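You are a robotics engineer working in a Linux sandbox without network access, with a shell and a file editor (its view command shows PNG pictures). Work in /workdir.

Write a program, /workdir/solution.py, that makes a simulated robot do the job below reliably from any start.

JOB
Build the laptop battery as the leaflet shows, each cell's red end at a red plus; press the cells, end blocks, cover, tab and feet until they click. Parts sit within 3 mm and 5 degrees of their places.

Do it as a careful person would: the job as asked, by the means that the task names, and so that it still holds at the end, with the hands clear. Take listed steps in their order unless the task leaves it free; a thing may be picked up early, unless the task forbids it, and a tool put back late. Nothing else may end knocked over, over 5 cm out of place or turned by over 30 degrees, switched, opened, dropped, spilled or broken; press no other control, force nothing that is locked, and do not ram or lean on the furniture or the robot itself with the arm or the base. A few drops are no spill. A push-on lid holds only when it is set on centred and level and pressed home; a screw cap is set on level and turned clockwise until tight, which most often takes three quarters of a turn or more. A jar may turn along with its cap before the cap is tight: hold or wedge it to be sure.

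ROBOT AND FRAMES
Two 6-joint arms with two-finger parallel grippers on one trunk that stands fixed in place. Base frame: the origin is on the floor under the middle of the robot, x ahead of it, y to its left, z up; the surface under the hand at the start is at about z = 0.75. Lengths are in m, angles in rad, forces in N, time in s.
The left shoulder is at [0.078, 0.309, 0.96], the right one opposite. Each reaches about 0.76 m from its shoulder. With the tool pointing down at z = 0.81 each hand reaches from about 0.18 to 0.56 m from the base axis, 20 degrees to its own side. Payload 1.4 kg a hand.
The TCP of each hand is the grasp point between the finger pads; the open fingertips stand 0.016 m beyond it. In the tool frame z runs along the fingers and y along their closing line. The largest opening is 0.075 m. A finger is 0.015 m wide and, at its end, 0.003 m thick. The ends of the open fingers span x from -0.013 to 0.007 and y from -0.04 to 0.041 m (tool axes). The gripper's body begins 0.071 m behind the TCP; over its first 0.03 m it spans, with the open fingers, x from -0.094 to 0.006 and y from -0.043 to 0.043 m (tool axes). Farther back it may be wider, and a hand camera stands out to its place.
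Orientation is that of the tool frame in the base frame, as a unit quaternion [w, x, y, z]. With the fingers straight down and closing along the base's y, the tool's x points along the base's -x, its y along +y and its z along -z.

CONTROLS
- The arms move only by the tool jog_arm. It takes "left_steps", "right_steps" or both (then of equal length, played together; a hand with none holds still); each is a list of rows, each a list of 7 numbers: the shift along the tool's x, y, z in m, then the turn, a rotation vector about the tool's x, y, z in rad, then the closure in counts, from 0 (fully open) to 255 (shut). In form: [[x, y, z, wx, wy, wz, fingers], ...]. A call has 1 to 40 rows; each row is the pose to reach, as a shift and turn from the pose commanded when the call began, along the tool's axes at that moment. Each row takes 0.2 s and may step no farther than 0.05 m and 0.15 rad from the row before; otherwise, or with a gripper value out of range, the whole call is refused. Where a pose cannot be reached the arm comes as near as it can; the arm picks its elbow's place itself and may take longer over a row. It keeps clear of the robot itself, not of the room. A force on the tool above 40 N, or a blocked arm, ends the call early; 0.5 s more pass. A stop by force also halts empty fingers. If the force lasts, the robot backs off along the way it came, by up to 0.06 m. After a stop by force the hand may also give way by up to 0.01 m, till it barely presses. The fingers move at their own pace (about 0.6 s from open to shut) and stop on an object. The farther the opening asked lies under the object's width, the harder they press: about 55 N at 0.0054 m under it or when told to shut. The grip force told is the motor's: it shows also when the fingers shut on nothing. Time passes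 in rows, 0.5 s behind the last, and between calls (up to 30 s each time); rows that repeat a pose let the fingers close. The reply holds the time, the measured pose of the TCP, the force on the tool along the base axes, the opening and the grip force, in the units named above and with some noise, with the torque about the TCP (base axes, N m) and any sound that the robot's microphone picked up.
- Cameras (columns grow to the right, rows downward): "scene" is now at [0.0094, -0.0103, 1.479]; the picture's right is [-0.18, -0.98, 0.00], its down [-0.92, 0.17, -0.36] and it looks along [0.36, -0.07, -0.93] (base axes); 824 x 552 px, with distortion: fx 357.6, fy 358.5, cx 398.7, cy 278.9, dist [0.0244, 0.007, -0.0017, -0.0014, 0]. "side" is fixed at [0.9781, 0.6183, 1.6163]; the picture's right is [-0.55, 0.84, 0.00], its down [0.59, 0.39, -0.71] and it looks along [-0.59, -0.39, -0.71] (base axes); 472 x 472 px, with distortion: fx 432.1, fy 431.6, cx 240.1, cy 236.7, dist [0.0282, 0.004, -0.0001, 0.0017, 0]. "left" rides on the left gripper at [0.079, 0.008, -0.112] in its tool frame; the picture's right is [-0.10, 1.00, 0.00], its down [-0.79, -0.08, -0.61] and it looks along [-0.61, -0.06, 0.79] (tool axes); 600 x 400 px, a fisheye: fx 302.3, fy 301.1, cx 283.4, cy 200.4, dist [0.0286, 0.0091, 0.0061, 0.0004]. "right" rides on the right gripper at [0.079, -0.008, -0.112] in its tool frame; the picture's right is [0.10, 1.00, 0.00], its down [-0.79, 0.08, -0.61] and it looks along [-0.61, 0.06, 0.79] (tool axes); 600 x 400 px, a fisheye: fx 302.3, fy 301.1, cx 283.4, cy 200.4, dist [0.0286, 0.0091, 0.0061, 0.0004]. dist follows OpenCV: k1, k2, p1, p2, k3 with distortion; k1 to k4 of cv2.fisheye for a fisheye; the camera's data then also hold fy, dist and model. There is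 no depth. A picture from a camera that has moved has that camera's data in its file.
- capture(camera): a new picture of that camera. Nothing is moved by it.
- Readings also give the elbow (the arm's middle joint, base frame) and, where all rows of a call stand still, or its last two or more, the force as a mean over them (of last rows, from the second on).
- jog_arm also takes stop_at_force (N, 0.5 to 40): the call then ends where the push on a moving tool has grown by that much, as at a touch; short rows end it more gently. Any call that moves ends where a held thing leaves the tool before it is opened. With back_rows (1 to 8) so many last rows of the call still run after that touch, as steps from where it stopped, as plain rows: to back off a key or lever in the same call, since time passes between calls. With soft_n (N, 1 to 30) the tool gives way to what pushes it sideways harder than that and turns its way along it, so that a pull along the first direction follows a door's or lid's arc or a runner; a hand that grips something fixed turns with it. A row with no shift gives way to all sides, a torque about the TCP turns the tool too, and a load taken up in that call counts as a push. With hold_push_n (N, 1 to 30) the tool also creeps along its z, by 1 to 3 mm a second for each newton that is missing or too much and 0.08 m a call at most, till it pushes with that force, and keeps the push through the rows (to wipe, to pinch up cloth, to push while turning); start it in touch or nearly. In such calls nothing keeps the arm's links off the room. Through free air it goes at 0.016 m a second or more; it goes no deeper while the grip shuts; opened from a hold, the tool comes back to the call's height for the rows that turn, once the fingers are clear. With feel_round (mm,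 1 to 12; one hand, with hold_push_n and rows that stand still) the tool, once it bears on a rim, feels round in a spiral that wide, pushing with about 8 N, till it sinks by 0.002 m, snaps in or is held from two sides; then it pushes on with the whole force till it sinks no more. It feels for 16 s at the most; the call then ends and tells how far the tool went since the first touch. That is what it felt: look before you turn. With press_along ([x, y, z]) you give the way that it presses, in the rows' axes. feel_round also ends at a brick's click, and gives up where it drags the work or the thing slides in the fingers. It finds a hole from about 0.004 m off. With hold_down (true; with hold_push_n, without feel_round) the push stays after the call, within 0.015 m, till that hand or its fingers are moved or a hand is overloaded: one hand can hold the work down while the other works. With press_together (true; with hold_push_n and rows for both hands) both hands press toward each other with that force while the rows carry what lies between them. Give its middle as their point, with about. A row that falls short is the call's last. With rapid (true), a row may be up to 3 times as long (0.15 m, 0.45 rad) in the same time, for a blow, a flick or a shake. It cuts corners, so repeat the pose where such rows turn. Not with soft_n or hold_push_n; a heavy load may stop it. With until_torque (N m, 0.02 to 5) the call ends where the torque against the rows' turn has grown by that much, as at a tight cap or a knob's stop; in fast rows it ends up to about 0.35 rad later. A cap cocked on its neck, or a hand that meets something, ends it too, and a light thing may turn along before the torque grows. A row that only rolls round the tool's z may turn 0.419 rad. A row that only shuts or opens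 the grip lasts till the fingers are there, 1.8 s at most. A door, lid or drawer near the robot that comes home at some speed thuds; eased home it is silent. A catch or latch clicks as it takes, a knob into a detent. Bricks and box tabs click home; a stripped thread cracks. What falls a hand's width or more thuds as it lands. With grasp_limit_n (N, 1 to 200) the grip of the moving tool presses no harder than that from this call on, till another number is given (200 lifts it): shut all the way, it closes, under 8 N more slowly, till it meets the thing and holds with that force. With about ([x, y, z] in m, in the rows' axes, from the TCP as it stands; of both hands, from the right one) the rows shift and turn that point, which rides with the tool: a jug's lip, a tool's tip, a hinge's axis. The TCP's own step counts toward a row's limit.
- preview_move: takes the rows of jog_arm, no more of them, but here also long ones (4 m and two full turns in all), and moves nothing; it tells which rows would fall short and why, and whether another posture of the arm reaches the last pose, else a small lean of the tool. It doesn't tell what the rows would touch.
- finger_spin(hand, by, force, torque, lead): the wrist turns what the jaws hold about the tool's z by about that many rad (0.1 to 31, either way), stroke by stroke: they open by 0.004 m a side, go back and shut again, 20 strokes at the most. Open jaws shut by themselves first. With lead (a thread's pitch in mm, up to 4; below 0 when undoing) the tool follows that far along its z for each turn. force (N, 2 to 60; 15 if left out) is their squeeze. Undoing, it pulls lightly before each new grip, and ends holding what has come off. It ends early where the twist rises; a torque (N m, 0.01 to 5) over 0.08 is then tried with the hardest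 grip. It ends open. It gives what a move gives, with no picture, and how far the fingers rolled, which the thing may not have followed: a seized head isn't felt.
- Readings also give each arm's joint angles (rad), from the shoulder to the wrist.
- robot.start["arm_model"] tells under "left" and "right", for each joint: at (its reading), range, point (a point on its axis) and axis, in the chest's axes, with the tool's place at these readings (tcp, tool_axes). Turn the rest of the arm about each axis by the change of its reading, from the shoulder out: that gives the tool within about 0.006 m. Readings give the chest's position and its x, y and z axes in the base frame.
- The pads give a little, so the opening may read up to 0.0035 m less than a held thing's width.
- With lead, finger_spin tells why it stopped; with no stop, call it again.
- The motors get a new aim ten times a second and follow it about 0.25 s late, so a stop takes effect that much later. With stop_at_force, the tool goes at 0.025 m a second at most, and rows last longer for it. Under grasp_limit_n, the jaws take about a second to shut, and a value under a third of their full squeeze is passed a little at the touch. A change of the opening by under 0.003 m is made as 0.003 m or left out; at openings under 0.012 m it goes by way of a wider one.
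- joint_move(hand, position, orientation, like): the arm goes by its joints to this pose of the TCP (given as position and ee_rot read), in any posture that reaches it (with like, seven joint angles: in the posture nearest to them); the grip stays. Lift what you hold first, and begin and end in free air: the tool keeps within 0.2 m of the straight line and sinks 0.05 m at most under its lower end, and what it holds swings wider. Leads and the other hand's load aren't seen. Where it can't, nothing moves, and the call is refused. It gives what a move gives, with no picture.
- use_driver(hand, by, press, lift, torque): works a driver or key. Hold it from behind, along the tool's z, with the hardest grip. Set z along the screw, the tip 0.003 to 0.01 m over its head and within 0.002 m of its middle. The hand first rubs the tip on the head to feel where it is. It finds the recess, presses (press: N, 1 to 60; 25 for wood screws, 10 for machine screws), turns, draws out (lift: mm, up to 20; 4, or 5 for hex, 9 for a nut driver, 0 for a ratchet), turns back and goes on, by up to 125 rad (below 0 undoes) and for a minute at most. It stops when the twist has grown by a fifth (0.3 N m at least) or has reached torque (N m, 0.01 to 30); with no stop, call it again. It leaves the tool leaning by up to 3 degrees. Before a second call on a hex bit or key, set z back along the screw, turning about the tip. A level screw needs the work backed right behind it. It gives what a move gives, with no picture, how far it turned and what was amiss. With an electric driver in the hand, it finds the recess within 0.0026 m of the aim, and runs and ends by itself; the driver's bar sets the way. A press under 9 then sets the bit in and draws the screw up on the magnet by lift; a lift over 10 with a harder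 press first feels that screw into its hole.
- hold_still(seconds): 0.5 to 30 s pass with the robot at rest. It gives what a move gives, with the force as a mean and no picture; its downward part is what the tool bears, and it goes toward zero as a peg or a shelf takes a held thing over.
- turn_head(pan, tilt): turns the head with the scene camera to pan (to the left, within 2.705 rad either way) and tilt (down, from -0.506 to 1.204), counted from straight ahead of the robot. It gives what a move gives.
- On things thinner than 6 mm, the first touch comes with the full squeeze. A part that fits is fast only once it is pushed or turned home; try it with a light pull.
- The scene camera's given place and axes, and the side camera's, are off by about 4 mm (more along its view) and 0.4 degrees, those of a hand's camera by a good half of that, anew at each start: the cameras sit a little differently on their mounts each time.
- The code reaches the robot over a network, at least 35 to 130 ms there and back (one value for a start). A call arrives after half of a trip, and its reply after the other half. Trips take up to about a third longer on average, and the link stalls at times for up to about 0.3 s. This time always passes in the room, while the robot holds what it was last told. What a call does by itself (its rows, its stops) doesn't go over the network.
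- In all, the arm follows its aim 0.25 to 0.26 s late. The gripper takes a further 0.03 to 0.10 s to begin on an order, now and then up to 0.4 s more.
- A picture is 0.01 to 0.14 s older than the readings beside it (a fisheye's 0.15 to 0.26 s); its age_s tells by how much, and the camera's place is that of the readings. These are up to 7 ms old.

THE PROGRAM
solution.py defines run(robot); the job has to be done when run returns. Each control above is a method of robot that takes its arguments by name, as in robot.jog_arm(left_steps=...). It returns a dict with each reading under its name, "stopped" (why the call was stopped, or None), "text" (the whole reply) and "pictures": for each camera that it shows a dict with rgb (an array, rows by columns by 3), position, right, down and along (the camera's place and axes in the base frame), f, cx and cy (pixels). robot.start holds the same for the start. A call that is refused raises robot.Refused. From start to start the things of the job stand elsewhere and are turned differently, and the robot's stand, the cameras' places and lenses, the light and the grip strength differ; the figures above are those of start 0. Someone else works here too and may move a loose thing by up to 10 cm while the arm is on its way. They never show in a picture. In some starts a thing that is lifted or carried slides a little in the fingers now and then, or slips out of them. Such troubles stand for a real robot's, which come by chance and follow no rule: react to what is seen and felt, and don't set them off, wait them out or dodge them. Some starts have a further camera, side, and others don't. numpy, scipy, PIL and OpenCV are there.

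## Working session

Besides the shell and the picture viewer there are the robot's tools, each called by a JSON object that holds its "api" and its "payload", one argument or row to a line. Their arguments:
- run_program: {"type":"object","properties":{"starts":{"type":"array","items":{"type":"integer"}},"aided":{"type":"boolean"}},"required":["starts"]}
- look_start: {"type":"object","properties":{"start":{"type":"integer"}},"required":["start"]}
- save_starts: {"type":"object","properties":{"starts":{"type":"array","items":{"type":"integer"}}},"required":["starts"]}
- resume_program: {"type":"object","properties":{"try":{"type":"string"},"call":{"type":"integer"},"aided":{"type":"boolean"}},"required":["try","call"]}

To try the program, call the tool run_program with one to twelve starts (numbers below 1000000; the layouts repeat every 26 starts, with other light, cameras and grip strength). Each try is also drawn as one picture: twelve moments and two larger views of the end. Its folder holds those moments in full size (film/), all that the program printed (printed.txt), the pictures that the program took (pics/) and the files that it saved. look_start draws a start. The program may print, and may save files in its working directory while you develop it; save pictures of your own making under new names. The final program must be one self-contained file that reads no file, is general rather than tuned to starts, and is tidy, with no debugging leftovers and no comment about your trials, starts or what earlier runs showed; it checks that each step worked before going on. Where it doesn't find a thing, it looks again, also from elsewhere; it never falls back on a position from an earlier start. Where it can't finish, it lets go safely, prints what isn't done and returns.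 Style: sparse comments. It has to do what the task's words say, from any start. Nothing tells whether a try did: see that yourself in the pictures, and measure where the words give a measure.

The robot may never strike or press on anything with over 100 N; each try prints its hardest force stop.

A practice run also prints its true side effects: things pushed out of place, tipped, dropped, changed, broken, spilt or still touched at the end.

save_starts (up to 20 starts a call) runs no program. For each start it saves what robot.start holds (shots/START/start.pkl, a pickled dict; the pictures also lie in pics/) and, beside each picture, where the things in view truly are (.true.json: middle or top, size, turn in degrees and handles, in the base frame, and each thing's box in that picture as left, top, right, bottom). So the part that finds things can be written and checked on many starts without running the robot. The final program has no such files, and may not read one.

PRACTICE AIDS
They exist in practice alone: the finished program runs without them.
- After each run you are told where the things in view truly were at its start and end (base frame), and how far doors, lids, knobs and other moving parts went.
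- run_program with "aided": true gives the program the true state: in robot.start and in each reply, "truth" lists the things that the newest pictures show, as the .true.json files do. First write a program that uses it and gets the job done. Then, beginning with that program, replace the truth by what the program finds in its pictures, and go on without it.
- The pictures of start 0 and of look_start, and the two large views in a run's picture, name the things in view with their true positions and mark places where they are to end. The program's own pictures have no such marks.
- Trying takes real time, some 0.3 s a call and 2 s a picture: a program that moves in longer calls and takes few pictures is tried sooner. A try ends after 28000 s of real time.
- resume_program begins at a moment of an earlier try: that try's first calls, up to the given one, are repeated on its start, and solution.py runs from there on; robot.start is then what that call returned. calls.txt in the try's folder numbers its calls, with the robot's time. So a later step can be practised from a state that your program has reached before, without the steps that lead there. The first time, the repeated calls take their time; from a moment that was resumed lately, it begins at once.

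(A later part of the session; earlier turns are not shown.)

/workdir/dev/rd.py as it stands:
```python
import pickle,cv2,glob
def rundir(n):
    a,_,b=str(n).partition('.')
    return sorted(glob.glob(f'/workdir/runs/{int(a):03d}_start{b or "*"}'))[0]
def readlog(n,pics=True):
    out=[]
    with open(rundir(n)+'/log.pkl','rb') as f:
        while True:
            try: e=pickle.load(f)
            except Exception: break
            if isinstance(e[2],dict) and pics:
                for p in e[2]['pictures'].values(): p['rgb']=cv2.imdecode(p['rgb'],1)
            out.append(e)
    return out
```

```bash
cd /workdir && cat src/50_vision.py src/55_find.py
```

```text
# ---------------------------------------------------------------- vision

TONE_AXES = np.array([[1 / 3, 1 / 3, 1 / 3], [1.3, 0, -1.3], [-0.75, 1.5, -0.75]], np.float32)


def tone(rgb):
    """Log brightness, warmth and greenness: their differences do not depend on the light."""
    return np.log(rgb + 10) @ TONE_AXES.T


def told_pose(picture):
    axes = np.column_stack([picture["right"], picture["down"], picture["along"]])
    return pose(np.array(picture["position"]) * 1000, Rotation.from_matrix(axes).as_matrix())


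class View:
    """A picture, its lens and the camera's pose T."""

    def __init__(self, picture, T):
        self.rgb, self.T = np.asarray(picture["rgb"], np.float32), T
        self.focal = np.array([picture["f"], picture.get("fy", picture["f"])])
        self.centre = np.array([picture["cx"], picture["cy"]])
        self.lens = np.array(picture.get("dist", np.zeros(5)))
        self.fisheye = picture.get("model") == "fisheye"
        self.hidden = np.zeros(self.rgb.shape[:2], np.uint8)

    @property
    def eye(self):
        return self.T[:3, 3]

    def project(self, points):
        x, y, z = np.moveaxis((points - self.eye) @ self.T[:3, :3], -1, 0)
        k = self.lens
        if self.fisheye:
            r = np.maximum(np.hypot(x, y), 1e-9)
            angle = np.arctan2(r, z)
            scale = angle * np.polyval([*k[::-1], 1], angle ** 2) / r
            return np.stack([x * scale, y * scale], -1) * self.focal + self.centre
        x, y = np.clip([x, y] / np.maximum(z, 1e-6), -3, 3)
        r2 = x * x + y * y
        scale = np.polyval([k[4], k[1], k[0], 1], r2) + 2 * (k[2] * y + k[3] * x)
        return np.stack([x * scale + k[3] * r2, y * scale + k[2] * r2], -1) * self.focal + self.centre

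    def hide(self, solids, margin):
        """Marks the pixels that the solids cover."""
        self.hidden[:] = 0
        for solid in solids:
            ends = solid.corners[solid.edges[:, :2]]
            pixels = self.project(np.linspace(ends[:, 0], ends[:, 1], 5).reshape(-1, 3))
            cv2.fillConvexPoly(self.hidden, cv2.convexHull(np.clip(pixels, -3000, 3000).round().astype(np.int32)), 1)
        self.hidden = cv2.dilate(self.hidden, np.ones((2 * margin + 1,) * 2, np.uint8))

    def sample(self, pixels):
        """Colours at a 2-d array of pixels, and which of them are in clear view."""
        pixels = pixels.astype(np.float32)
        rgb = cv2.remap(self.rgb, pixels, None, cv2.INTER_LINEAR, borderMode=cv2.BORDER_REPLICATE)
        return rgb, cv2.remap(self.hidden, pixels, None, cv2.INTER_NEAREST, borderValue=1) == 0


class Outline:
    """Points on the visible edges of some solids, and the picture's profile across each."""

    def __init__(self, view, solids, others, pivot, cov, spacing):
        ends = np.concatenate([solid.edges_from(view.eye) for solid in solids])
        along = ends[:, 1] - ends[:, 0]
        nearest = np.clip(np.sum((view.eye - ends[:, 0]) * along, 1) / norm(along) ** 2, 0, 1)
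        distance = norm(ends[:, 0] + nearest[:, None] * along - view.eye)
        count = np.round(norm(along) * view.focal[0] / distance / spacing + 0.2).astype(int)
        edge = np.repeat(np.arange(len(ends)), count)
        share = (np.arange(len(edge)) - (np.cumsum(count) - count)[edge] + 0.5) / count[edge]
        points, along = ends[edge, 0] + share[:, None] * along[edge], unit(along[edge])
        pixels = view.project(points)
        tangent = unit(view.project(points + 0.1 * along) - pixels)
        cells = np.c_[pixels // (0.8 * spacing), np.abs(tangent[:, 0]) > 0.7]
        keep = np.unique(cells, axis=0, return_index=True)[1]
        keep = keep[np.all((pixels[keep] > 3) & (pixels[keep] < np.array(view.hidden.shape[::-1]) - 4), 1)]
        keep = keep[view.hidden[pixels[keep, 1].astype(int), pixels[keep, 0].astype(int)] == 0]

        sight = points[keep] - view.eye
        across = unit(np.cross(sight, along[keep]))
        aside = across * norm(sight)[:, None] * 1.2 / view.focal[0]
        depth, colour, _ = cast(solids + others, view.eye, unit(np.vstack([sight, sight - aside, sight + aside])))
        depth, colour = depth.reshape(3, -1), tone(colour).reshape(3, -1, 3)
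        step = colour[2] - colour[1]
        good = (depth[0] > norm(sight) - 0.7) & (depth.min(0) > norm(sight) - 12) & ~(norm(step) < 0.25)
        keep, across, self.step = keep[good], across[good], step[good]
        self.points, self.pixels, tangent = points[keep], pixels[keep], tangent[keep]
        self.count = len(keep)
        if not self.count:
            return
        normal = tangent[:, ::-1] * (-1, 1)
        gain = np.sum((view.project(self.points + 0.1 * across) - self.pixels) * normal, 1) / 0.1
        self.normal = normal * np.sign(gain)[:, None]
        self.jacobian = np.abs(gain)[:, None] * np.c_[across, np.cross(self.points - pivot, across)]
        sigma = np.sqrt(np.sum(self.jacobian @ cov * self.jacobian, 1))
        self.range = int(np.clip(3 * np.median(sigma), 3, 70)) + 4
        self.read_profiles(view, tangent)

    def read_profiles(self, view, tangent):
        self.offsets = np.arange(-self.range, self.range + 1)
        lines = self.pixels[:, None] + self.offsets[:, None] * self.normal[:, None]
        samples = [view.sample(lines + shift * tangent[:, None]) for shift in (-1, 0, 1)]
        rgb = np.mean([s[0] for s in samples], 0)
        clear = ndimage.minimum_filter1d(samples[1][1], 5, axis=1)
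        change = ndimage.correlate1d(tone(rgb), [-0.5, -0.5, 0, 0.5, 0.5], axis=1)
        size = norm(change) + 1e-6
        known = np.isfinite(self.step[:, :1])
        agree = np.where(known, np.maximum(np.sum(change * unit(self.step)[:, None], 2), 0) / size, 0.8)
        scale = np.where(known, 0.06 + 0.3 * norm(self.step)[:, None], 0.4)
        self.response = np.tanh(size * agree / scale) * agree ** 2 * clear
        self.slope = norm(ndimage.correlate1d(rgb, [-0.25, -0.75, 0, 0.75, 0.25], axis=1))

    def search(self, mean, cov):
        """The step, within the prior, that lays the most edge points on fitting edges."""
        rng, root = np.random.default_rng(0), np.linalg.cholesky(cov)
        rows = rng.permutation(self.count)[:350]
        centre, shape = np.zeros(6), np.eye(6) * 1.2
        for _ in range(7):
            trials = centre + rng.standard_normal((700, 6)) @ shape.T
            shifts = (mean + trials @ root.T) @ self.jacobian[rows].T
            width = max(np.median(shifts.std(0)) / 3, 0.7)
            wide = ndimage.maximum_filter1d(self.response[rows], 2 * int(width / 1.5) + 1, axis=1)
            wide = np.pad(ndimage.gaussian_filter1d(wide, width, axis=1), ((0, 0), (1, 1)))
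            columns = np.clip(np.round(shifts).astype(int) + self.range + 1, 0, 2 * self.range + 2)
            score = wide[np.arange(len(rows)), columns].mean(1) - 0.002 * np.sum(trials ** 2, 1)
            best = trials[np.argsort(-score)[:35]]
            centre, shape = best[:12].mean(0), np.linalg.cholesky(1.2 * np.cov(best.T) + 1e-6 * np.eye(6))
        return mean + root @ centre

    def nearest_edges(self, expected, slack):
        """For each profile the place and strength of the best edge near the expected place."""
        before, here, after = self.slope[:, :-2], self.slope[:, 1:-1], self.slope[:, 2:]
        places = self.offsets[1:-1] + np.clip(0.5 * (after - before) / (2 * here - before - after + 1e-6), -0.5, 0.5)
        strength = self.response[:, 1:-1] * ((here > before) & (here >= after))
        pick = np.arange(self.count), np.argmax(strength / (1 + ((places - expected[:, None]) / slack) ** 2), 1)
        return places[pick], strength[pick]

    def refine(self, mean, cov, slack):
        """Robust least squares: the step, its covariance and the share of the edges found."""
        step, prior = np.zeros(6), np.linalg.inv(cov)
        for width in np.geomspace(slack, 0.9, 5):
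            places, strength = self.nearest_edges(self.jacobian @ step, 1.5 * width)
            self.weight = strength / (1 + ((places - self.jacobian @ step) / width) ** 2) ** 2
            weighted = self.jacobian.T * self.weight / (0.5 + self.weight.sum() / 100)
            information = prior + weighted @ self.jacobian
            step = np.linalg.solve(information, prior @ mean + weighted @ places)
        found = strength * np.exp(-0.5 * (places - self.jacobian @ step) ** 2)
        return step, np.linalg.inv(information), found.mean()


class Fit:
    """A pose, its covariance, and how well and at how many points the picture bears it out."""

    def __init__(self, T, cov, score=0.0, count=0):
        self.T, self.cov, self.score, self.count = T, cov, score, count


def align(view, model, prior, cov, others=(), spacing=3.0, search=True):
    """Moves the model from its prior pose until its edges lie on those of the picture."""
    fit = Fit(prior, cov)
    for slack in ((None, 4.0, 1.5) if search else (3.0, 1.5)):
        outline = Outline(view, moved(model, fit.T), list(others), fit.T[:3, 3], cov * (slack is None), spacing)
        if outline.count < 8:
            return Fit(prior, cov)
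        if slack is None:
            fit = Fit(nudged(fit.T, outline.search(np.zeros(6), cov)), cov)
        else:
            step, after, score = outline.refine(offset(prior, fit.T), cov, slack)
            fit = Fit(nudged(fit.T, step), after, score, outline.count)
    return fit


# ---------------------------------------------------------------- finding the parts

OUTWARD = np.array([-EX, EX, -EY, EY])
MAT_EDGES = np.abs([*MAT_X, *MAT_Y])
GLARE, EDGE_WORTH = 50.0, 4.0


def find_mat(view):
    """The work frame in the base frame, roughly, from the mat's blue rectangle."""
    grid = np.stack([*np.meshgrid(np.arange(-750, 750, 5), np.arange(-450, 450, 5)), np.zeros((180, 300))], -1)
    found = []
    for yaw in np.arange(-135, -44, 2) * DEG:
        frame = pose((500, 0, MAT_HEIGHT), EZ * yaw)
        rgb, seen = view.sample(view.project(apply(frame, grid)))
        blue = np.clip((rgb[..., 2] - rgb[..., 0]) / (rgb.mean(2) + 40), 0, 0.25) * seen
        inner, outer = (cv2.boxFilter(blue, -1, size, normalize=False) for size in ((129, 43), (141, 55)))
        score = 2 * inner - outer
        found.append((score.max(), frame @ pose(grid.reshape(-1, 3)[score.argmax()] - EY * np.mean(MAT_Y))))
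    return max(found, key=lambda item: item[0])[1]


def mismatch(tones, expected, light_slack, fading=0.0):
    """How unlike the expected tones are; gloss and blur may fade a colour by the given share."""
    miss, hue = (tones - expected) * np.float32([1 / light_slack, 10, 18]), expected * np.float32([0, 10, 18]) * fading
    strength = np.sum(hue ** 2, -1)
    colour_miss = np.sum(miss[..., 1:] ** 2, -1) - np.sum(miss * hue, -1) ** 2 / (1 + 1.07 * strength)
    return np.log1p((miss[..., 0] ** 2 + colour_miss / (1 + 0.07 * strength)) / 2)


def creases(rgb):
    """The structure tensor (xx, xy, yy), scaled to about one on the crest of each clear edge."""
    gx, gy = (cv2.Sobel(rgb, -1, *order, scale=1 / 8) for order in ((1, 0), (0, 1)))
    tensor = np.stack([np.mean(product, 2) for product in (gx * gx, 2 * gx * gy, gy * gy)], -1)
    crest = cv2.dilate(tensor[..., 0] + tensor[..., 2], np.ones((5, 5), np.uint8))
    return tensor / (crest + (0.5 + 0.02 * rgb.mean(2)) ** 2)[..., None]


def on_bench(points):
    """Whether a part can lie there: on the table and not among the laptops or under the leaflet."""
    flat = points.reshape(-1, 3) * (1, 1, 0)
    free = np.min([solid.distance(flat) for solid in CLUTTER], 0) > 3
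    return (free & (flat[:, 0] < TABLE_RIGHT) & (flat[:, 1] > TABLE_FRONT) & (flat[:, 1] < 185)).reshape(points.shape[:-1])


def resting(size, R, xy, tipped):
    """Poses of a box, turned by R and put down at xy: on the mat, on the table, or tipped over the mat's edge."""
    half = np.abs(R) @ size / 2
    beyond = xy @ OUTWARD[:, :2].T - MAT_EDGES
    out, beyond = OUTWARD[beyond.argmax(1)], beyond.max(1)
    reach = np.sum(np.abs(out) * half, 1)
    angle = np.arcsin(-TABLE / np.maximum(beyond + reach, -TABLE))
    stable = (beyond + half[:, 2] * np.tan(angle) > -1) & (half[:, 2] * np.tan(angle) < reach + 1) & (beyond < reach)
    tipped = stable & (tipped | ((beyond > 1) & (beyond < reach - 2)))
    tip = Rotation.from_rotvec(np.cross(EZ, out) * (angle * tipped)[:, None])
    arm = beyond[:, None] * out + half * EZ
    T = np.tile(np.eye(4), (len(R), 1, 1))
    T[:, :3, :3] = tip.as_matrix() @ R
    T[:, :3, 3] = np.c_[xy, TABLE * (~tipped & (beyond > 1))] - beyond[:, None] * out + tip.apply(arm)
    return T


class Chart:
    """A picture laid out on the mat's plane, with how unlike the bare bench each millimetre of it looks."""
    GRID = np.stack([*np.meshgrid(np.arange(-440, 450), np.arange(-215, 215)), np.zeros((430, 890))], -1)
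    ORIGIN = GRID[0, 0, :2]
    ON_MAT = np.all(GRID @ OUTWARD.T < MAT_EDGES, -1)
    BEHIND = GRID[:, 0, 1] > MAT_Y[1] - 2

    def __init__(self, view):
        self.view, self.eye, self.close = view, view.eye.copy(), view.eye[2] < 400
        rgb, self.seen = view.sample(view.project(self.GRID))
        sample = rgb[self.seen & self.ON_MAT & (rgb[..., 2] > 1.2 * rgb[..., 0])]
        if len(sample) > 300:
            rgb *= MAT / np.median(sample, 0)
        self.tones, self.creases = tone(rgb), creases(rgb)
        self.strange = np.minimum(*(mismatch(self.tones, tone(np.float32(colour)), 0.6) for colour in (MAT, WOOD)))
        self.even_light(self.seen & (self.strange < 0.6))
        rows = self.tones[self.BEHIND]
        usual = ndimage.median_filter(rows[:, ::5], size=(1, 21, 1)).repeat(5, 1)
        usual = np.clip(usual, np.float32([0, -0.6, -0.03]), np.float32([9, 0.55, 0.16]))
        self.strange[self.BEHIND] = np.minimum(self.strange[self.BEHIND], mismatch(rows, usual, 0.25))
        self.strange, self.clear = np.minimum(self.strange, 2.3), self.seen

    def even_light(self, bare):
        excess = (self.tones[..., 0] - tone(np.float32(MAT))[0]) * bare
        self.tones[..., 0] -= cv2.blur(excess, (121, 121)) / (cv2.blur(np.float32(bare), (121, 121)) + 0.02)

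    def pixels(self, points):
        sight = points - self.eye
        return self.eye[:2] - self.ORIGIN + sight[..., :2] * (self.eye[2] / np.maximum(-sight[..., 2:], 1))

    def leave_out(self, solids):
        clear = np.uint8(self.seen)
        for solid in solids:
            cv2.fillConvexPoly(clear, cv2.convexHull(np.int32(self.pixels(solid.corners).round())), 0)
        self.clear = cv2.erode(clear, np.ones((5, 5), np.uint8), borderValue=0) > 0

    def spots(self, kind):
        """The places with the most of the kind's colour."""
        looks = tone(np.float32([0.8 * kind.colour, 0.9 * kind.colour + GLARE]))
        unlike = np.minimum(*(mismatch(self.tones[::2, ::2], look, 0.3, 0.3) for look in looks))
        gain = np.clip(self.strange[::2, ::2] - unlike, -0.1, 2) * self.clear[::2, ::2]
        gain = cv2.GaussianBlur(gain, (0, 0), np.sqrt(kind.size[0] * kind.size[1]) / 8)
        peaks = (gain > 0.05) & (gain == ndimage.maximum_filter(gain, 13))
        places = self.GRID[::2, ::2][peaks][np.argsort(-gain[peaks])]
        places += (self.eye - places) * 5 / self.eye[2]
        return list(places[on_bench(places)])

    def cells(self, points):
        """The index into the chart of where the points show."""
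        return tuple(np.int32(np.clip(self.pixels(points).round(), 0, np.array(self.seen.shape[::-1]) - 1)).T[::-1])

    def marking(self, kind, T):
        """How clearly the kind's marks show where the pose puts them, from 0 to 1, and the area that tells."""
        points, normals = apply(T, kind.points), kind.normals @ T[:3, :3].T
        area = np.maximum(normals @ unit(self.eye - T[:3, 3]) - 0.2, 0) * kind.areas * self.seen[self.cells(points)]
        plain, marked = (area > 0) & ~kind.marked, (area > 0) & kind.marked
        if not marked.any() or not plain.any():
            return 0.0, 0.0
        bare = tone(kind.colour * shade(normals))
        odd = self.tones[self.cells(points)] - bare
        alike = plain & (np.max(normals @ normals[marked].T, 1) > 0.9)
        odd, expected = (odd - np.median(odd[alike if alike.any() else plain], 0))[marked], (tone(kind.colours * shade(normals)) - bare)[marked]
        return np.average(np.sum(odd * expected, 1) / np.sum(expected ** 2, 1), weights=area[marked]), area[marked].sum()

    def colour_evidence(self, kind, poses):
        """For each pose, how much of the area that the part would cover looks like it, and that area."""
        R, shifts = poses[:, :3, :3].transpose(0, 2, 1), poses[:, None, :3, 3]
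        normals, sight = kind.normals @ R, unit(self.eye - shifts)
        area = np.sum(normals * sight, -1) * kind.areas
        glare = GLARE * np.sum(normals * unit(sight - self.view.T[:3, 2]), -1, keepdims=True) ** 16
        trial, point = np.nonzero(area > 0)
        at = self.cells((kind.points @ R + shifts)[trial, point])
        expected = tone(np.float32(0.95 * kind.colours[point] * shade(normals[trial, point]) + glare[trial, point]))
        gain = np.clip(self.strange[at] - mismatch(self.tones[at], expected, 0.2, 0.3), -2, 2.5) / 2
        area = area[trial, point] * self.clear[at]
        return np.bincount(trial, gain * area, len(poses)), np.bincount(trial, area, len(poses))

    def evidence(self, kind, poses):
        score, area = self.colour_evidence(kind, poses)
        return score + (self.edge_evidence(kind.hull, poses) if self.close and kind is not CELL else 0), area

    def shows(self, kind, T):
        (colour,), (area,) = self.colour_evidence(kind, T[None])
        area = max(area, kind.areas.sum() / 10)
        return colour > 0.1 * area and self.evidence(kind, T[None])[0][0] > 0.3 * area

    def edge_evidence(self, hull, poses):
        R, shifts = poses[:, :3, :3], poses[:, None, :3, 3]
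        facing = ((self.eye - shifts) @ R)[:, 0] @ hull.normals.T + hull.offsets
        trial, edge = np.nonzero(facing[:, hull.edges[:, 2:]].max(2) > 0.08 * norm(self.eye - shifts))
        ends = self.pixels(hull.corners @ R.transpose(0, 2, 1) + shifts)[trial[:, None], hull.edges[edge, :2]]
        along = ends[:, 1] - ends[:, 0]
        pixels = np.float32(ends[:, :1] + np.linspace(0.07, 0.93, 8)[:, None] * along[:, None])
        x, y = unit(along).T
        response = np.sum(cv2.remap(self.creases, pixels, None, cv2.INTER_LINEAR) * np.c_[y * y, -x * y, x * x][:, None], 2)
        clear = cv2.remap(np.uint8(self.clear), pixels, None, cv2.INTER_NEAREST)
        return np.bincount(trial, EDGE_WORTH * norm(along) * np.mean((response - 0.25) * clear, 1), len(poses))


def search_resting(kind, charts, place, face, tipped):
    """The best pose at rest near the place with that axis upright, by annealing."""
    rng, count = np.random.default_rng(0), 300
    lying = pose(turn=np.cross(np.eye(3)[face], EZ) * np.pi / 2)[:3, :3]
    scale = np.array([kind.size.max() / 6 + 2] * 2 + [0.6])
    state = np.c_[place[:2] + scale[:2] * rng.standard_normal((count, 2)), rng.uniform(0, 2 * np.pi, count)]
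    for heat in np.geomspace(0.6, 0.02, 12):
        poses = resting(kind.size, Rotation.from_rotvec(state[:, 2:] * EZ).as_matrix() @ lying, state[:, :2], tipped)
        score, area = np.mean([chart.evidence(kind, poses) for chart in charts], 0)
        order = np.argsort(-score - 1e5 * on_bench(poses[:, :3, 3]))
        fresh = state[order[rng.integers(16, size=110)]] + heat * scale * rng.standard_normal((110, 3))
        fresh[:25, 2] += np.pi
        state = np.r_[state[order[:10]], fresh]
    return Fit(poses[order[0]], None, score[order[0]], area[order[0]] + 1)


def search_propped(kind, charts, start):
    """The best pose near the start for a part that lies on other things."""
    rng, poses = np.random.default_rng(0), start[None]
    for heat in np.geomspace(1, 0.03, 18):
        steps = heat * rng.standard_normal((120, 6)) * (7, 7, 7, 0.35, 0.35, 0.35)
        poses = np.array([*poses, *(nudged(poses[rng.integers(len(poses))], step) for step in steps)])
        score, area = np.mean([chart.evidence(kind, poses) for chart in charts], 0)
        lowest = poses[:, 2, 3] - np.abs(poses[:, 2, :3]) @ kind.size / 2
        order = np.argsort(area * np.maximum(np.abs(lowest - 10) - 14, 0) / 20 - score)[:12]
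        poses = poses[order]
    return Fit(poses[0], None, score[order[0]], area[order[0]] + 1)


def ways_to_lie(kind, charts, place):
    faces = [2] if kind in (CELL, COVER) else [2, np.argmin(kind.size[:2])]
    at_edge = abs(np.max(place @ OUTWARD.T - MAT_EDGES)) < kind.size.max() / 2
    return [search_resting(kind, charts, place, face, tipped) for face in faces for tipped in {False, at_edge}]


def locate(kind, charts, place):
    return max(ways_to_lie(kind, charts, place), key=lambda fit: fit.score)


def right_way_up(kind, charts, T):
    """The pose or its flip, whichever the marks bear out."""
    def marking(T):
        strength, area = np.array([chart.marking(kind, T) for chart in charts] + [(0.15 + 0.01 * T[2, 2], 1.0)]).T
        return np.average(strength, weights=area)
    return max((T, T @ turned(EX, np.pi)), key=marking)


def find_parts(chart, wanted, known, doubted):
    """(kind, pose) of as many of the wanted kinds as show; of two claims on a place the stronger wins."""
    wanted, found = list(wanted), []
    for least in (0.5,) if chart.close else (0.45, 0.3, 0.15, 0.02):
        chart.leave_out(known + [kind.hull.moved(T) for kind, T in found])
        claims = [(kind, locate(kind, [chart], place)) for kind in dict.fromkeys(wanted)
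                  for place in [p for p in chart.spots(kind) if not doubted(kind, p)][:wanted.count(kind) + 1 + (least < 0.2)]]
        for kind, fit in sorted(claims, key=lambda claim: -claim[1].score):
            taken = clearance(apply(fit.T, 0.6 * kind.points), [other.hull.moved(T) for other, T in found]) < 0
            if kind in wanted and not taken and fit.score > least * max(fit.count, kind.areas.sum() / 5):
                wanted.remove(kind)
                found.append((kind, fit.T))
    return found
```

```bash
cd /workdir && cat dev/logwrap.py dev/build.py dev/ed.py dev/cu.py dev/replay.py
```

```text
# ======== development only ========
import pickle as _pk, time as _tm
class _Log:
    def __init__(s, robot):
        s._r = robot; s.start = robot.start; s.Refused = robot.Refused; s.n = 0; s.old = []; s.truth = s.M = s.yaw = None; s.t = 0
        if globals().get('_REPLAY'):
            import sys; sys.path += ['/workdir/dev']
            from rd import readlog
            s.old = readlog(_REPLAY[0])[:_REPLAY[1] + 1]; s.start = s.old[0][2]
        s.f = open('log.pkl', 'wb'); s._put('start', {}, s.start)
    def _put(s, name, kw, r):
        if isinstance(r, dict):
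            s.t = r.get('time_s', s.t)
            if r.get('pictures'): s.truth = r.get('truth')
            r = dict(r); r['pictures'] = {c: dict(p, rgb=cv2.imencode('.png', p['rgb'])[1]) for c, p in (r.get('pictures') or {}).items()}
        _pk.dump((name, kw, r), s.f); s.f.flush()
    def __getattr__(s, name):
        def call(**kw):
            s.n += 1
            if s.n < len(s.old):
                assert s.old[s.n][0] == name, ('replay differs', s.n, name)
                r = s.old[s.n][2]; s._put(name, kw, r)
                if s.n == len(s.old) - 1: print('==== live from here')
                if isinstance(r, str): raise s.Refused(r)
                return r
            try: r = getattr(s._r, name)(**kw)
            except s.Refused as e:
                s._put(name, kw, 'REFUSED ' + str(e)); raise
            s._put(name, kw, r); return r
        return call
_run = run
def run(robot):
    global _LOG
    _LOG = _Log(robot); t = _tm.time(); c = _tm.process_time()
    try: _run(_LOG)
    finally: print('calls', _LOG.n, 'sim s', round(_LOG.t), 'MB', __import__('resource').getrusage(0).ru_maxrss // 1024, 'real s', round(_tm.time() - t), 'cpu s', round(_tm.process_time() - c))
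np.set_printoptions(suppress=True, precision=1, linewidth=200)
_NAMES = {'green round cell': 'cell', 'blue contact block': 'block', 'white charge gauge': 'gauge', 'red protection board': 'board', 'yellow thermal cutout': 'cutout', 'black battery cover': 'cover', 'orange release tab': 'tab', 'grey battery foot': 'foot'}
_dbg = None
def _fmt(a):
    if isinstance(a, np.ndarray) and a.shape == (4, 4): a = np.r_[a[:3, 3], Rotation.from_matrix(a[:3, :3]).as_euler('xyz')]
    if isinstance(a, np.ndarray): return '[' + ' '.join(f'{v:.1f}' for v in (a / [1, 1, 1, DEG, DEG, DEG] if a.shape == (6,) else a.ravel())) + ']'
    return f'{a:.2f}' if isinstance(a, (float, np.floating)) else str(a)
def note(*a, view=None, truth=None):
    global _dbg, _vf
    if _dbg is None: _dbg = open('dbg.txt', 'w', buffering=1); _vf = open('vposes.pkl', 'wb')
    extra = ''
    if view is not None: _pk.dump((_LOG.n, view.T, np.packbits(view.hidden)), _vf); _vf.flush()
    if truth is not None and _LOG.truth:
        mat = [t for t in _LOG.truth if 'mat board' in t['name'] and 'centre' in t]
        if mat: _LOG.M = pose(np.r_[np.array(mat[0]['centre'][:2]) * 1000, 760], EZ * mat[0]['yaw'] * DEG) @ pose((0, 40, 0)); _LOG.yaw = mat[0]['yaw']
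        c = [(apply(inv(_LOG.M), np.array(t['centre']) * 1000), t) for t in _LOG.truth if _NAMES.get(t['name']) == truth.name and 'centre' in t and _LOG.M is not None]
        if c:
            p, t = min(c, key=lambda e: norm(e[0] - a[-1][:3, 3])); extra = f"TRUE {_fmt(p)} y{(t.get('yaw', 0) - _LOG.yaw + 180) % 360 - 180:.0f} t{t.get('tilt')}"
    print(_LOG.n, *map(_fmt, a), extra, file=_dbg)
def skip(job, seat):
    return bool(globals().get('_ONLY')) and not any(seat.name.startswith(n) for n in _ONLY)
import sys,glob,re
src=''.join(open(f).read().rstrip('\n')+'\n\n\n' for f in sorted(glob.glob('/workdir/src/*.py'))).rstrip('\n')+'\n'
if 'final' in sys.argv:
    src=''.join(l for l in src.splitlines(True) if not(l.strip().startswith('note(') or l.rstrip().endswith('# dbg')))
else:
    src+=open('/workdir/dev/logwrap.py').read()+'\n'+'\n'.join(sys.argv[1:])+'\n'
compile(src,'s','exec'); open('/workdir/solution.py','w').write(src); print(len(src.splitlines()),'lines')
def sub(f,a,b):
    f=f if '/' in f else __import__('glob').glob(f'/workdir/src/{f}*.py')[0]
    s=open(f).read(); assert s.count(a)==1,(f,a,s.count(a)); open(f,'w').write(s.replace(a,b))
def between(f,a,b,new):
    f=f if '/' in f else __import__('glob').glob(f'/workdir/src/{f}*.py')[0]
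    s=open(f).read(); assert s.count(a)==1,(f,a,s.count(a)); i=s.index(a); j=s.index(b,i+len(a)) if b else len(s); open(f,'w').write(s[:i]+new+s[j:])
# usage: cu.py run x y z r n1 n2 ... [/ run x y z r n...]   close-ups (r=0: whole pictures)
exec(open('/workdir/dev/common.py').read())
ims=[]
for g in ' '.join(sys.argv[1:]).split('/'):
    a=g.split(); V=runviews(a[0]); c=np.array(list(map(float,a[1:4]))); r=float(a[4])
    for n in a[5:]:
        if r: ims.append(closeup(V[int(n)],c,r,330,tag=f'{a[0]} {n}'))
        else:
            im=cv2.resize(V[int(n)].rgb[...,::-1].clip(0,255).astype(np.uint8),(600,400)); cv2.putText(im,f'{a[0]} {n}',(2,14),0,.5,(0,255,255)); ims.append(im)
sheet(ims,cols=min(len(ims),4 if r else 2))
import sys,os,io,contextlib; sys.path+=['/workdir/dev']
from rd import readlog
class Done(BaseException): pass
def replay(run,sol,patch=None,upto=10**9):
    L=readlog(run)
    class Fake:
        class Refused(Exception): pass
        start=L[0][2]; n=0
        def __getattr__(s,name):
            def call(**kw):
                s.n+=1
                if s.n>=min(len(L),upto+1): raise Done()
                assert L[s.n][0]==name,(s.n,name,L[s.n][0])
                if isinstance(L[s.n][2],str): raise s.Refused(L[s.n][2])
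                return L[s.n][2]
            return call
    G={'__name__':'sol'}; exec(compile(open(sol).read(),sol,'exec'),G)
    if patch: patch(G)
    os.makedirs('/tmp/rp',exist_ok=True); os.chdir('/tmp/rp')
    try: G['run'](Fake())
    except Done: pass
    return G
```

```bash
cd /workdir && ls runs | tail -20 && cut -c1-220 runs/020_start1/dbg.txt | head -120
```

```text
017_start57
018_start31
018_start5
018_start57
019_start14
019_start16
019_start19
019_start2
019_start22
019_start24
019_start4
019_start9
020_start1
020_start10
020_start17
020_start7
021_start7
022_start22
022_start6
022_start9
4 head view 0.59 
4 found cover [-0.0 -98.3 6.6 0.0 0.0 0.2] 
4 found cell [-183.3 -39.3 9.0 0.0 0.0 -0.4] 
4 found cell [-280.1 -97.9 9.0 0.0 0.0 -0.6] 
4 found cell [-279.8 18.2 9.0 0.0 0.0 -1.2] 
4 found cell [-279.8 -39.5 9.0 0.0 0.0 -179.0] 
4 found cell [-181.0 -130.6 9.0 0.0 0.0 173.4] 
4 found cell [-182.8 41.9 9.0 0.0 0.0 -122.4] 
4 found block [310.6 -55.6 7.5 0.0 0.0 100.9] 
4 found foot [-63.7 -164.9 -4.5 0.0 0.0 -112.5] 
4 found tab [367.4 -18.7 -5.0 0.0 0.0 80.7] 
4 found cutout [238.3 -134.8 9.0 0.0 0.0 17.9] 
4 found board [292.5 35.0 9.0 0.0 0.0 80.6] 
4 found gauge [33.8 -164.2 -2.5 0.0 0.0 -95.2] 
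4 found foot [187.2 -46.1 5.5 0.0 0.0 -93.2] 
6 look l 0.64/532 0.74/287 [-7.7 4.1 7.1 -1.3 0.5 -1.1] 
8 look l 0.70/346 0.73/287 [-1.5 -0.3 -2.1 -0.4 0.3 -0.3] 
10 look l 0.67/377 0.79/930 [0.7 -0.8 0.4 0.2 0.2 -0.0] 
13 look r 0.68/315 0.63/321 [-7.3 5.0 1.6 2.4 0.7 2.2] 
15 look r 0.81/161 0.63/342 [1.3 -0.6 0.1 0.0 -0.2 0.2] 
17 look r 0.66/157 0.76/970 [0.0 -0.6 0.2 0.0 -0.2 0.1] 
17 polarity 6.45 -0.27 6 
17 ===== gauge 
19 look r 0.76/214 0.72/337 [0.6 0.6 -0.1 -0.0 -0.2 0.1] 
19 measure gauge 1.07 True [34.0 -163.7 -2.5 0.0 0.0 -97.5] TRUE [32.7 -164.2 -3.0] y-100 t0
19 refine gauge 0.66/211 True [34.0 -164.1 -2.5 0.0 0.1 -99.3] TRUE [32.7 -164.2 -3.0] y-100 t0
21 look r 0.26/98 0.77/638 [1.0 -0.1 -0.3 -0.0 -0.2 -0.0] 
21 measure gauge 1.09 True [33.9 -164.0 -2.5 0.0 0.0 80.9] TRUE [32.7 -164.2 -3.0] y-100 t0
21 refine gauge 0.71/177 True [34.0 -164.0 -2.5 0.0 0.0 80.9] TRUE [32.7 -164.2 -3.0] y-100 t0
21 plan left 0.51 True take [34.1 -163.4 12.7 180.0 -4.0 -99.1] leave [-114.7 0.2 29.2 180.0 -4.0 180.0] 
26 look l 0.78/517 0.79/124 [-1.4 -0.7 -0.2 0.1 0.3 0.2] 
26 refine gauge 0.74/210 True [34.4 -164.2 -2.5 0.0 0.1 80.6] TRUE [32.7 -164.2 -3.0] y-100 t0
27 at take [-0.5 -2.1 -1.4 -0.3 0.1 0.1] 
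28 at take again [-1.9 -0.7 -1.0 -0.0 0.6 -0.2] 
29 width 29.00 30.00 
30 look l 0.79/495 0.81/137 [0.4 0.3 -0.2 0.1 -0.0 -0.1] 
30 hold 0.71/163 [0.2 -0.1 -0.1 0.1 0.3 -0.2] 29.00 
35 look l 0.75/394 0.62/178 [-0.4 -0.4 0.2 0.0 0.1 0.0] 
35 hold 0.77/167 0.78/170 [0.9 0.0 0.5 -0.0 -1.8 0.0] 29.00 
37 eased in [1.0 1.0] [-1.3 -0.9 0.3 -0.0 0.4 -0.1] [] 
42 look l 0.69/294 0.77/714 [0.0 -0.6 -0.9 -0.0 0.1 -0.1] 
42 refine gauge 0.92/159 True [-116.0 -0.0 13.2 -0.2 0.6 -0.5] TRUE [-116.7 0.1 14.0] y179 t0
42 in seat [-0.1 0.3 0.7 -0.2 0.6 -0.5] 
44 touch [-0.9 -2.7 0.2 -0.6 0.3 -0.3] 
45 press 14 [0.5 -0.1 -0.9 -0.1 -0.1 0.1] ['heard: snap'] 
46 ===== contact block 
49 look r 0.75/147 0.73/317 [0.3 -0.6 0.0 -0.0 0.0 -0.1] 
49 measure block 0.98 True [311.3 -54.6 7.5 0.0 0.0 102.3] TRUE [310.6 -56.9 7.0] y102 t0
49 refine block 0.78/327 True [311.1 -54.6 7.4 0.0 0.0 102.1] TRUE [310.6 -56.9 7.0] y102 t0
49 plan right 0.03 True take [311.3 -55.7 22.9 180.0 8.0 -77.9] leave [116.2 -0.3 29.5 -180.0 8.0 0.0] 
52 look r 0.53/202 0.69/299 [0.4 0.5 0.5 0.1 0.0 0.1] 
52 refine block 0.80/351 True [311.2 -55.1 7.4 -0.0 0.0 101.8] TRUE [310.6 -56.9 7.0] y102 t0
53 at take [0.3 -0.9 -0.5 -0.3 -0.2 0.2] 
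54 width 35.00 36.00 
55 look r 0.53/200 0.70/286 [0.1 -0.2 0.1 -0.0 0.0 -0.2] 
55 hold 0.77/308 [0.1 -0.0 -0.0 -0.0 0.2 0.0] 35.00 
60 look r 0.80/184 0.62/298 [-0.2 0.9 0.2 0.3 0.1 0.3] 
60 hold 0.69/306 0.70/305 [0.1 -0.0 -0.0 0.0 0.7 -0.1] 35.00 
62 eased in [1.0 1.0] [1.1 -0.2 -0.5 0.4 -0.3 0.3] [] 
67 look r 0.65/258 0.70/768 [-0.3 -0.7 -0.6 -0.0 -0.1 -0.0] 
67 refine block 0.79/297 True [116.2 -0.6 13.5 -0.2 -0.8 -179.6] TRUE [115.4 -1.0 14.0] y-180 t0
67 in seat [0.0 -0.2 1.0 0.2 0.8 0.4] 
69 touch [-0.1 -1.2 -0.1 -0.2 -0.2 0.0] 
70 press 14 [-0.3 0.1 -1.1 -0.1 -0.1 0.0] ['heard: snap'] 
71 ===== cell 1 
74 look l 0.70/412 0.74/661 [-0.4 -0.0 0.6 -0.0 -0.1 0.1] 
74 measure cell 0.80 True [-182.8 -39.1 9.0 0.0 0.0 -0.8] TRUE [-182.1 -38.6 9.0] y0 t2
74 refine cell 0.71/166 True [-182.7 -39.4 8.9 0.0 0.4 0.0] TRUE [-182.1 -38.6 9.0] y0 t2
74 plan left 0.07 True take [-183.2 -39.4 20.9 180.0 3.6 -180.0] leave [-68.9 15.8 30.9 174.0 4.0 179.5] 
77 look l 0.67/370 0.67/47 [-0.2 0.9 0.6 0.2 -0.0 -0.0] 
77 refine cell 0.42/204 True [-182.4 -39.5 8.8 0.0 1.1 0.1] TRUE [-182.1 -38.6 9.0] y0 t2
78 at take [-0.6 -1.9 -1.7 -0.5 0.4 -0.3] 
79 at take again [-0.4 -2.1 -2.0 -0.3 0.2 0.1] 
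80 width 19.80 18.00 
82 TROUBLE the grasp of the cell failed 
85 look l 0.69/416 0.73/688 [0.6 0.4 0.1 0.1 -0.1 -0.0] 
85 measure cell 0.81 True [-182.6 -39.4 9.0 0.0 0.0 -0.6] TRUE [-182.1 -38.6 9.0] y0 t2
85 refine cell 0.73/168 True [-182.8 -39.5 8.9 0.0 0.4 0.1] TRUE [-182.1 -38.6 9.0] y0 t2
85 plan left 0.07 True take [-183.2 -39.5 20.9 180.0 3.6 -179.9] leave [-69.0 15.7 30.9 174.0 4.0 179.5] 
88 look l 0.69/380 0.68/48 [-0.4 0.5 0.3 0.1 0.0 0.0] 
88 refine cell 0.40/208 True [-182.5 -39.4 8.8 0.0 1.0 -0.1] TRUE [-182.1 -38.6 9.0] y0 t2
89 at take [0.3 -1.2 -0.2 -0.1 0.1 -0.2] 
90 width 17.20 18.00 
91 look l 0.71/398 0.69/57 [0.0 -0.0 -0.0 0.0 -0.0 0.1] 
91 hold 0.33/138 [0.1 -0.1 -0.2 -0.0 0.1 -0.1] 17.20 
95 look l 0.75/242 0.57/520 [-0.6 0.0 -0.2 0.1 0.0 0.0] 
95 hold 0.29/135 0.28/148 [-0.1 -0.1 -0.2 -0.0 0.6 0.0] 17.20 
97 eased in [1.0 1.0] [-1.5 -1.8 0.5 -0.2 0.5 0.1] [] 
102 look l 0.65/268 0.76/865 [0.3 -0.2 0.0 0.0 0.0 -0.0] 
102 refine cell 0.56/176 True [-69.6 17.3 18.7 -0.0 -1.0 0.4] TRUE [-69.0 17.4 19.0] y0 t2
102 in seat [-0.3 0.2 6.7 -0.0 -1.0 0.5] 
104 touch [-1.1 -1.8 0.6 -0.2 0.4 -0.2] 
105 press 14 [0.6 -2.3 -5.9 -0.5 -0.1 -0.1] ['heard: snap'] 
106 ===== cell 2 
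108 look l 0.69/451 0.76/367 [0.6 -0.7 -0.3 -0.1 -0.1 -0.1] 
108 measure cell 0.88 True [-279.0 -97.1 9.0 0.0 0.0 0.3] TRUE [-279.1 -95.3 9.0] y0 t2
108 refine cell 0.74/171 True [-278.7 -97.6 8.9 -0.0 0.5 0.2] TRUE [-279.1 -95.3 9.0] y0 t2
108 plan left 0.19 True take [-280.8 -97.6 21.5 -180.0 15.5 -179.8] leave [-2.6 15.7 31.6 173.8 15.9 178.2] 
111 look l 0.63/415 0.65/33 [-0.5 0.9 0.8 0.2 -0.0 -0.0] 
111 refine cell 0.48/197 True [-278.6 -97.6 8.9 0.0 0.7 -0.2] TRUE [-279.1 -95.3 9.0] y0 t2
112 at take [0.5 -1.7 -2.7 -0.4 -0.0 -0.2] 
113 at take again [0.7 -0.3 -0.5 -0.3 -0.0 0.0] 
114 width 16.80 18.00 
115 look l 0.57/486 0.61/55 [-0.4 -0.2 -0.7 -0.1 0.0 0.1] 
115 hold 0.34/137 [-2.1 -0.2 -0.7 -0.0 -1.5 -0.2] 16.80 
119 look l 0.80/56 0.52/448 [-0.0 0.5 -0.2 0.1 0.0 -0.1] 
119 hold 0.36/134 0.36/134 [-0.3 -0.2 -0.2 -0.0 0.2 -0.1] 16.80 
121 eased in [1.0 1.0] [1.6 -0.1 -1.0 -0.2 -0.2 0.1] [] 
126 look l 0.78/115 0.79/819 [0.2 -0.5 -0.1 -0.0 0.0 0.0] 
126 refine cell 0.54/178 True [-0.6 17.8 18.9 -1.2 0.8 0.2] TRUE [-1.0 17.1 19.0] y0 t5
126 in seat [0.1 0.6 6.9 -0.0 0.8 0.2] 
128 touch [-1.3 -2.5 -0.7 -0.6 0.4 -0.4] 
129 press 14 [0.4 -0.5 -5.1 -0.3 0.1 -0.1] ['heard: snap'] 
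130 ===== cell 3 
132 look l 0.69/476 0.74/323 [0.5 0.1 -0.8 -0.0 -0.1 -0.1] 
132 measure cell 0.89 True [-278.3 -39.6 9.0 0.0 0.0 -179.7] TRUE [-278.1 -38.3 9.0] y-180 t2
132 refine cell 0.75/165 True [-277.7 -39.9 8.8 -0.0 -0.3 -180.0] TRUE [-278.1 -38.3 9.0] y-180 t2
132 plan left 0.69 True take [-273.5 -40.0 21.4 -180.0 28.3 0.0] leave [64.2 15.8 31.5 173.2 27.8 176.8] 
135 look l 0.69/236 0.00/0 [0.9 0.2 0.7 0.2 -0.1 0.1] 
135 refine cell 0.37/196 True [-278.1 -40.0 8.8 -0.0 0.2 179.9] TRUE [-278.1 -38.3 9.0] y-180 t2
```

```bash
cd /workdir && cat dev/common.py dev/rd.py dev/truth.py; cat tmp/f1.py; cat tmp/p2.py
```

```text
import sys,glob,pickle,time; sys.path+=['/workdir/dev','/workdir/tmp']
for _f in sorted(glob.glob('/workdir/src/*.py')): exec(compile(open(_f).read(),_f,'exec'))
from truth import load,inwork,workframe
from rd import readlog,rundir
np.set_printoptions(suppress=True,precision=2,linewidth=200)
KINDS_BY={k.name:k for k in (CELL,GAUGE,BLOCK,BOARD,CUTOUT,COVER,FOOT,TAB)}
FR={s:(M0,M,vT) for s,M0,M,vT in pickle.load(open('/workdir/tmp/frames.pkl','rb'))}
def start(s): return pickle.load(open(f'/workdir/shots/{s}/start.pkl','rb'))
def fmt(T): return np.r_[T[:3,3],Rotation.from_matrix(T[:3,:3]).as_euler('xyz',degrees=True)]
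def draw(view,solids,others=(),k=2,col=(0,255,255),im=None):
    if im is None: im=cv2.resize((255*(np.clip(view.rgb[:,:,::-1],0,255)/255)**.75).astype(np.uint8),None,fx=k,fy=k,interpolation=cv2.INTER_CUBIC)
    o=Outline(view,list(solids),list(others),np.zeros(3),np.zeros((6,6)),1.0)
    for p in o.pixels:
        x,y=np.round((p+.5)*k-.5).astype(int); im[y,x]=col
    return im
HV=pickle.load(open('/workdir/tmp/handviews.pkl','rb'))
def views(s):
    st=start(s); M0,M,vT=FR[s]; out={}
    out['scene']=View(st['pictures']['scene'],vT)
    hide=[]
    for cam in ('left','right'):
        T,tool,sc,n=HV[s,cam]
        hide+=moved(hand_solids(75),tool)
        if n>300:
            v=View(st['pictures'][cam],T); v.hide(moved(hand_solids(75)[:5],tool),6); out[cam]=v
    out['scene'].hide(hide,4)
    return out
def trueparts(s):
    return [(KINDS_BY[n],pose(c,EZ*y*DEG),t) for n,c,y,t in inwork(load(s),FR[s][0]) if n!='shell']
def loadviews(run):
    out=[]
    with open(rundir(run)+'/views.pkl','rb') as f:
        while True:
            try: tag,d,extra=pickle.load(f)
            except Exception: break
            v=View.__new__(View); v.__dict__=d; v.rgb=v.rgb.astype(np.float32); out.append((tag,v,extra))
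    return out
def closeup(v,c,r=30,n=200,tag='',solids=None):
    z=unit(c-v.eye); x=unit(EX-z*z[0]); y=np.cross(z,x); g=np.linspace(-r,r,n)
    im=cv2.remap(v.rgb,v.project(c+g[None,:,None]*x+g[:,None,None]*y).astype(np.float32),None,cv2.INTER_CUBIC)[...,::-1].clip(0,255).astype(np.uint8).copy()
    for s in solids or []:
        for e in s.edges_from(v.eye):
            d=e-v.eye; p=np.c_[d@x,d@y]/(d@z)[:,None]*norm(c-v.eye); p=((p/r+1)/2*(n-1)*16).round().astype(int); cv2.line(im,tuple(p[0]),tuple(p[1]),(255,0,255),1,cv2.LINE_AA,4)
    cv2.putText(im,tag,(2,12),0,.42,(0,0,0),3); cv2.putText(im,tag,(2,12),0,.42,(255,255,255)); return im
def sheet(ims,path='/workdir/tmp/o1.png',cols=7):
    ims=list(ims)
    while len(ims)%cols: ims.append(ims[0]*0)
    cv2.imwrite(path,np.vstack([np.hstack(ims[i:i+cols]) for i in range(0,len(ims),cols)]))
def note(*a,**k): pass
def runviews(run):
    L=readlog(run); out={}
    with open(rundir(run)+'/vposes.pkl','rb') as f:
        while True:
            try: n,T,h=pickle.load(f)
            except Exception: break
            v=View(list(L[n][2]['pictures'].values())[0],T); v.hidden=np.unpackbits(h)[:v.hidden.size].reshape(v.hidden.shape); out[n]=v
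    return out
import pickle,cv2,glob
def rundir(n):
    a,_,b=str(n).partition('.')
    return sorted(glob.glob(f'/workdir/runs/{int(a):03d}_start{b or "*"}'))[0]
def readlog(n,pics=True):
    out=[]
    with open(rundir(n)+'/log.pkl','rb') as f:
        while True:
            try: e=pickle.load(f)
            except Exception: break
            if isinstance(e[2],dict) and pics:
                for p in e[2]['pictures'].values(): p['rgb']=cv2.imdecode(p['rgb'],1)
            out.append(e)
    return out
import sys; sys.path+=['/workdir/tmp']
import numpy as np, json
from tab import load
from scipy.spatial.transform import Rotation
NAMES={'green round cell':'cell','blue contact block':'block','white charge gauge':'gauge','red protection board':'board','yellow thermal cutout':'cutout','black battery cover':'cover','orange release tab':'tab','grey battery foot':'foot','grey battery shell':'shell'}
def workframe(T):
    M=np.eye(4)
    for t in T:
        if t['name'] in('grey battery shell','battery mat board') and 'yaw' in t:
            M[:3,:3]=Rotation.from_euler('z',t['yaw'],degrees=True).as_matrix(); M[:3,3]=np.r_[np.array(t['centre'][:2])*1000,760]
            if 'mat' in t['name']: M[:3,3]+=M[:3,1]*40
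            return M
def inwork(T,M):
    out=[]
    for t in T:
        if t['name'] in NAMES and 'centre' in t:
            c=np.linalg.inv(M)@np.r_[np.array(t['centre'])*1000,1]
            out.append((NAMES[t['name']],c[:3],(t.get('yaw',0)-np.degrees(np.arctan2(M[1,0],M[0,0]))+180)%360-180,t.get('tilt',0)))
    return out
if __name__=='__main__':
  for s in range(26):
    T=load(s); M=workframe(T)
    if M is None: print(s,'?'); continue
    print(s,M[:2,3].round(),round(np.degrees(np.arctan2(M[1,0],M[0,0]))),' '.join(f"{n}({c[0]:.0f},{c[1]:.0f},{c[2]:.0f},y{y:.0f}{',T%d'%t if t>3 and n!='cell' else ''})" for n,c,y,t in inwork(T,M) if n!='shell' and not(n=='cell' and t==2 and abs((y+90)%180-90)<2) and not(n=='cover' and abs(c[0])+abs(c[1]+98)+abs(y)<4)))
exec(open('/workdir/dev/common.py').read())
STATIC=bench_solids()[3:11]+shell_solids()+[LEAFLET]
ALL=[COVER,BOARD,BLOCK,CUTOUT,TAB,GAUGE,FOOT,FOOT]+[CELL]*6
def err(k,F,tp):
    c=[(norm(T[:2,3]-F[:2,3]),T,tl) for kk,T,tl in tp if kk is k]
    d,T,tl=min(c,key=lambda e:e[0]) if c else (999,np.eye(4),0)
    tilt=np.degrees(np.arccos(min(1,F[2,2] if k in (GAUGE,BLOCK,CUTOUT,BOARD,COVER) else abs(F[2,2])))); dy=np.degrees(np.arctan2(F[1,0],F[0,0])-np.arctan2(T[1,0],T[0,0])); per=360 if k in (CELL,COVER) else 180; dy=(dy+per/2)%per-per/2
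    if k is CELL: tilt=tl
    return d,dy*(tl<80),tilt,tl,F[2,3]-T[2,3]
def report(s,v,tp):
    h=v.hidden.copy(); v.hide([PLATFORM.moved(inv(FR[s][0]))],3); v.hidden|=h
    t=time.time(); ch=Chart(v); found=find_parts(ch,ALL,STATIC,lambda k,p:False); o=f'n={len(found)}'
    for k,F in found:
        d,dy,tilt,tl,dz=err(k,F,tp)
        if d>8: o+=f' [{k.name} FALSE at {F[0,3]:.0f},{F[1,3]:.0f}]'
        elif d>5 or abs(dy)>12 or abs(tilt-tl)>10: o+=f' {k.name}(d{d:.0f} y{dy:.0f} t{tilt:.0f}/{tl})'
    print(s,f'{time.time()-t:.1f}s',o,flush=True)
if __name__=='__main__':
  for s in (2,14,16,22,24,9,19,4):
    V=loadviews(f'19.{s}'); tp=trueparts(s)
    if 's' in sys.argv: report(s,V[0][1],tp)
    if 'c' in sys.argv:
      o=''
      for tag,v,T0 in V:
        if tag not in KINDS_BY: continue
        k=KINDS_BY[tag]; ch=Chart(v); ch.leave_out(STATIC+[kk.hull.moved(T) for kk,T,_ in tp if norm(T[:2,3]-T0[:2,3])>15])
        sp=[p for p in ch.spots(k) if norm(p-T0[:3,3])<20+k.size.max()/2]
        f=locate(k,[ch],T0[:3,3]); d,dy,tilt,tl,dz=err(k,f.T,tp)
        if d>2 or abs(dy)>4 or abs(tilt-tl)>5 or f.score/f.count<.55 or abs(dz)>1.5 or not sp: o+=f' {k.name}({f.score/f.count:.2f} d{d:.1f} z{dz:.0f} y{dy:.0f} t{tilt:.0f}/{tl}{"" if sp else " nospot"})'
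      print('   ',s,o,flush=True)
__name__='x'; exec(open('/workdir/tmp/p1.py').read())
for s in eval(sys.argv[1]):
    parts,arms=layout(s); S=Scene(R0(s)); S.arms=arms; S.parts=parts=[Part(p.kind,p.T) for p in parts]; o=''; t=time.time()
    for seat in SEATS:
        k=seat.kind; cand=[p for p in parts if p.kind is k]
        p=min(cand,key=Planner(S,seat).ease)
        for n in range(5):
            m=Planner(S,seat).move(p)
            if m is None: o+=f' [{seat.name} NONE]'; break
            for A in arms: A.parked=A is not m.arm
            if m.final:
                if m.cost>2.5: o+=f' {seat.name}({m.arm.side[0]} {m.cost:.1f} g{m.gap:.0f})'
                break
            tg=m.leave@m.hold; p.detours+=1
            o+=f' {seat.name}>({m.arm.side[0]} {m.cost:.1f} g{m.gap:.0f} L{leanof(m.take):.0f}/{leanof(m.leave):.0f} t{leanof(-tg):.0f} @{tg[0,3]:.0f},{tg[1,3]:.0f})'
            a=np.abs(tg[2,:3]).argmax(); z=tg[:3,a]*np.sign(tg[2,a]); p.T=pose((*tg[:2,3],k.size[a]/2),pose(turn=unit(np.cross(z,EZ))*np.arccos(min(1,z[2])))[:3,:3]@tg[:3,:3])
        parts.remove(p)
        S.battery.model=S.battery.model+moved(k.solids,seat.T)
    print(s,f'{time.time()-t:.0f}s',o,flush=True)
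```

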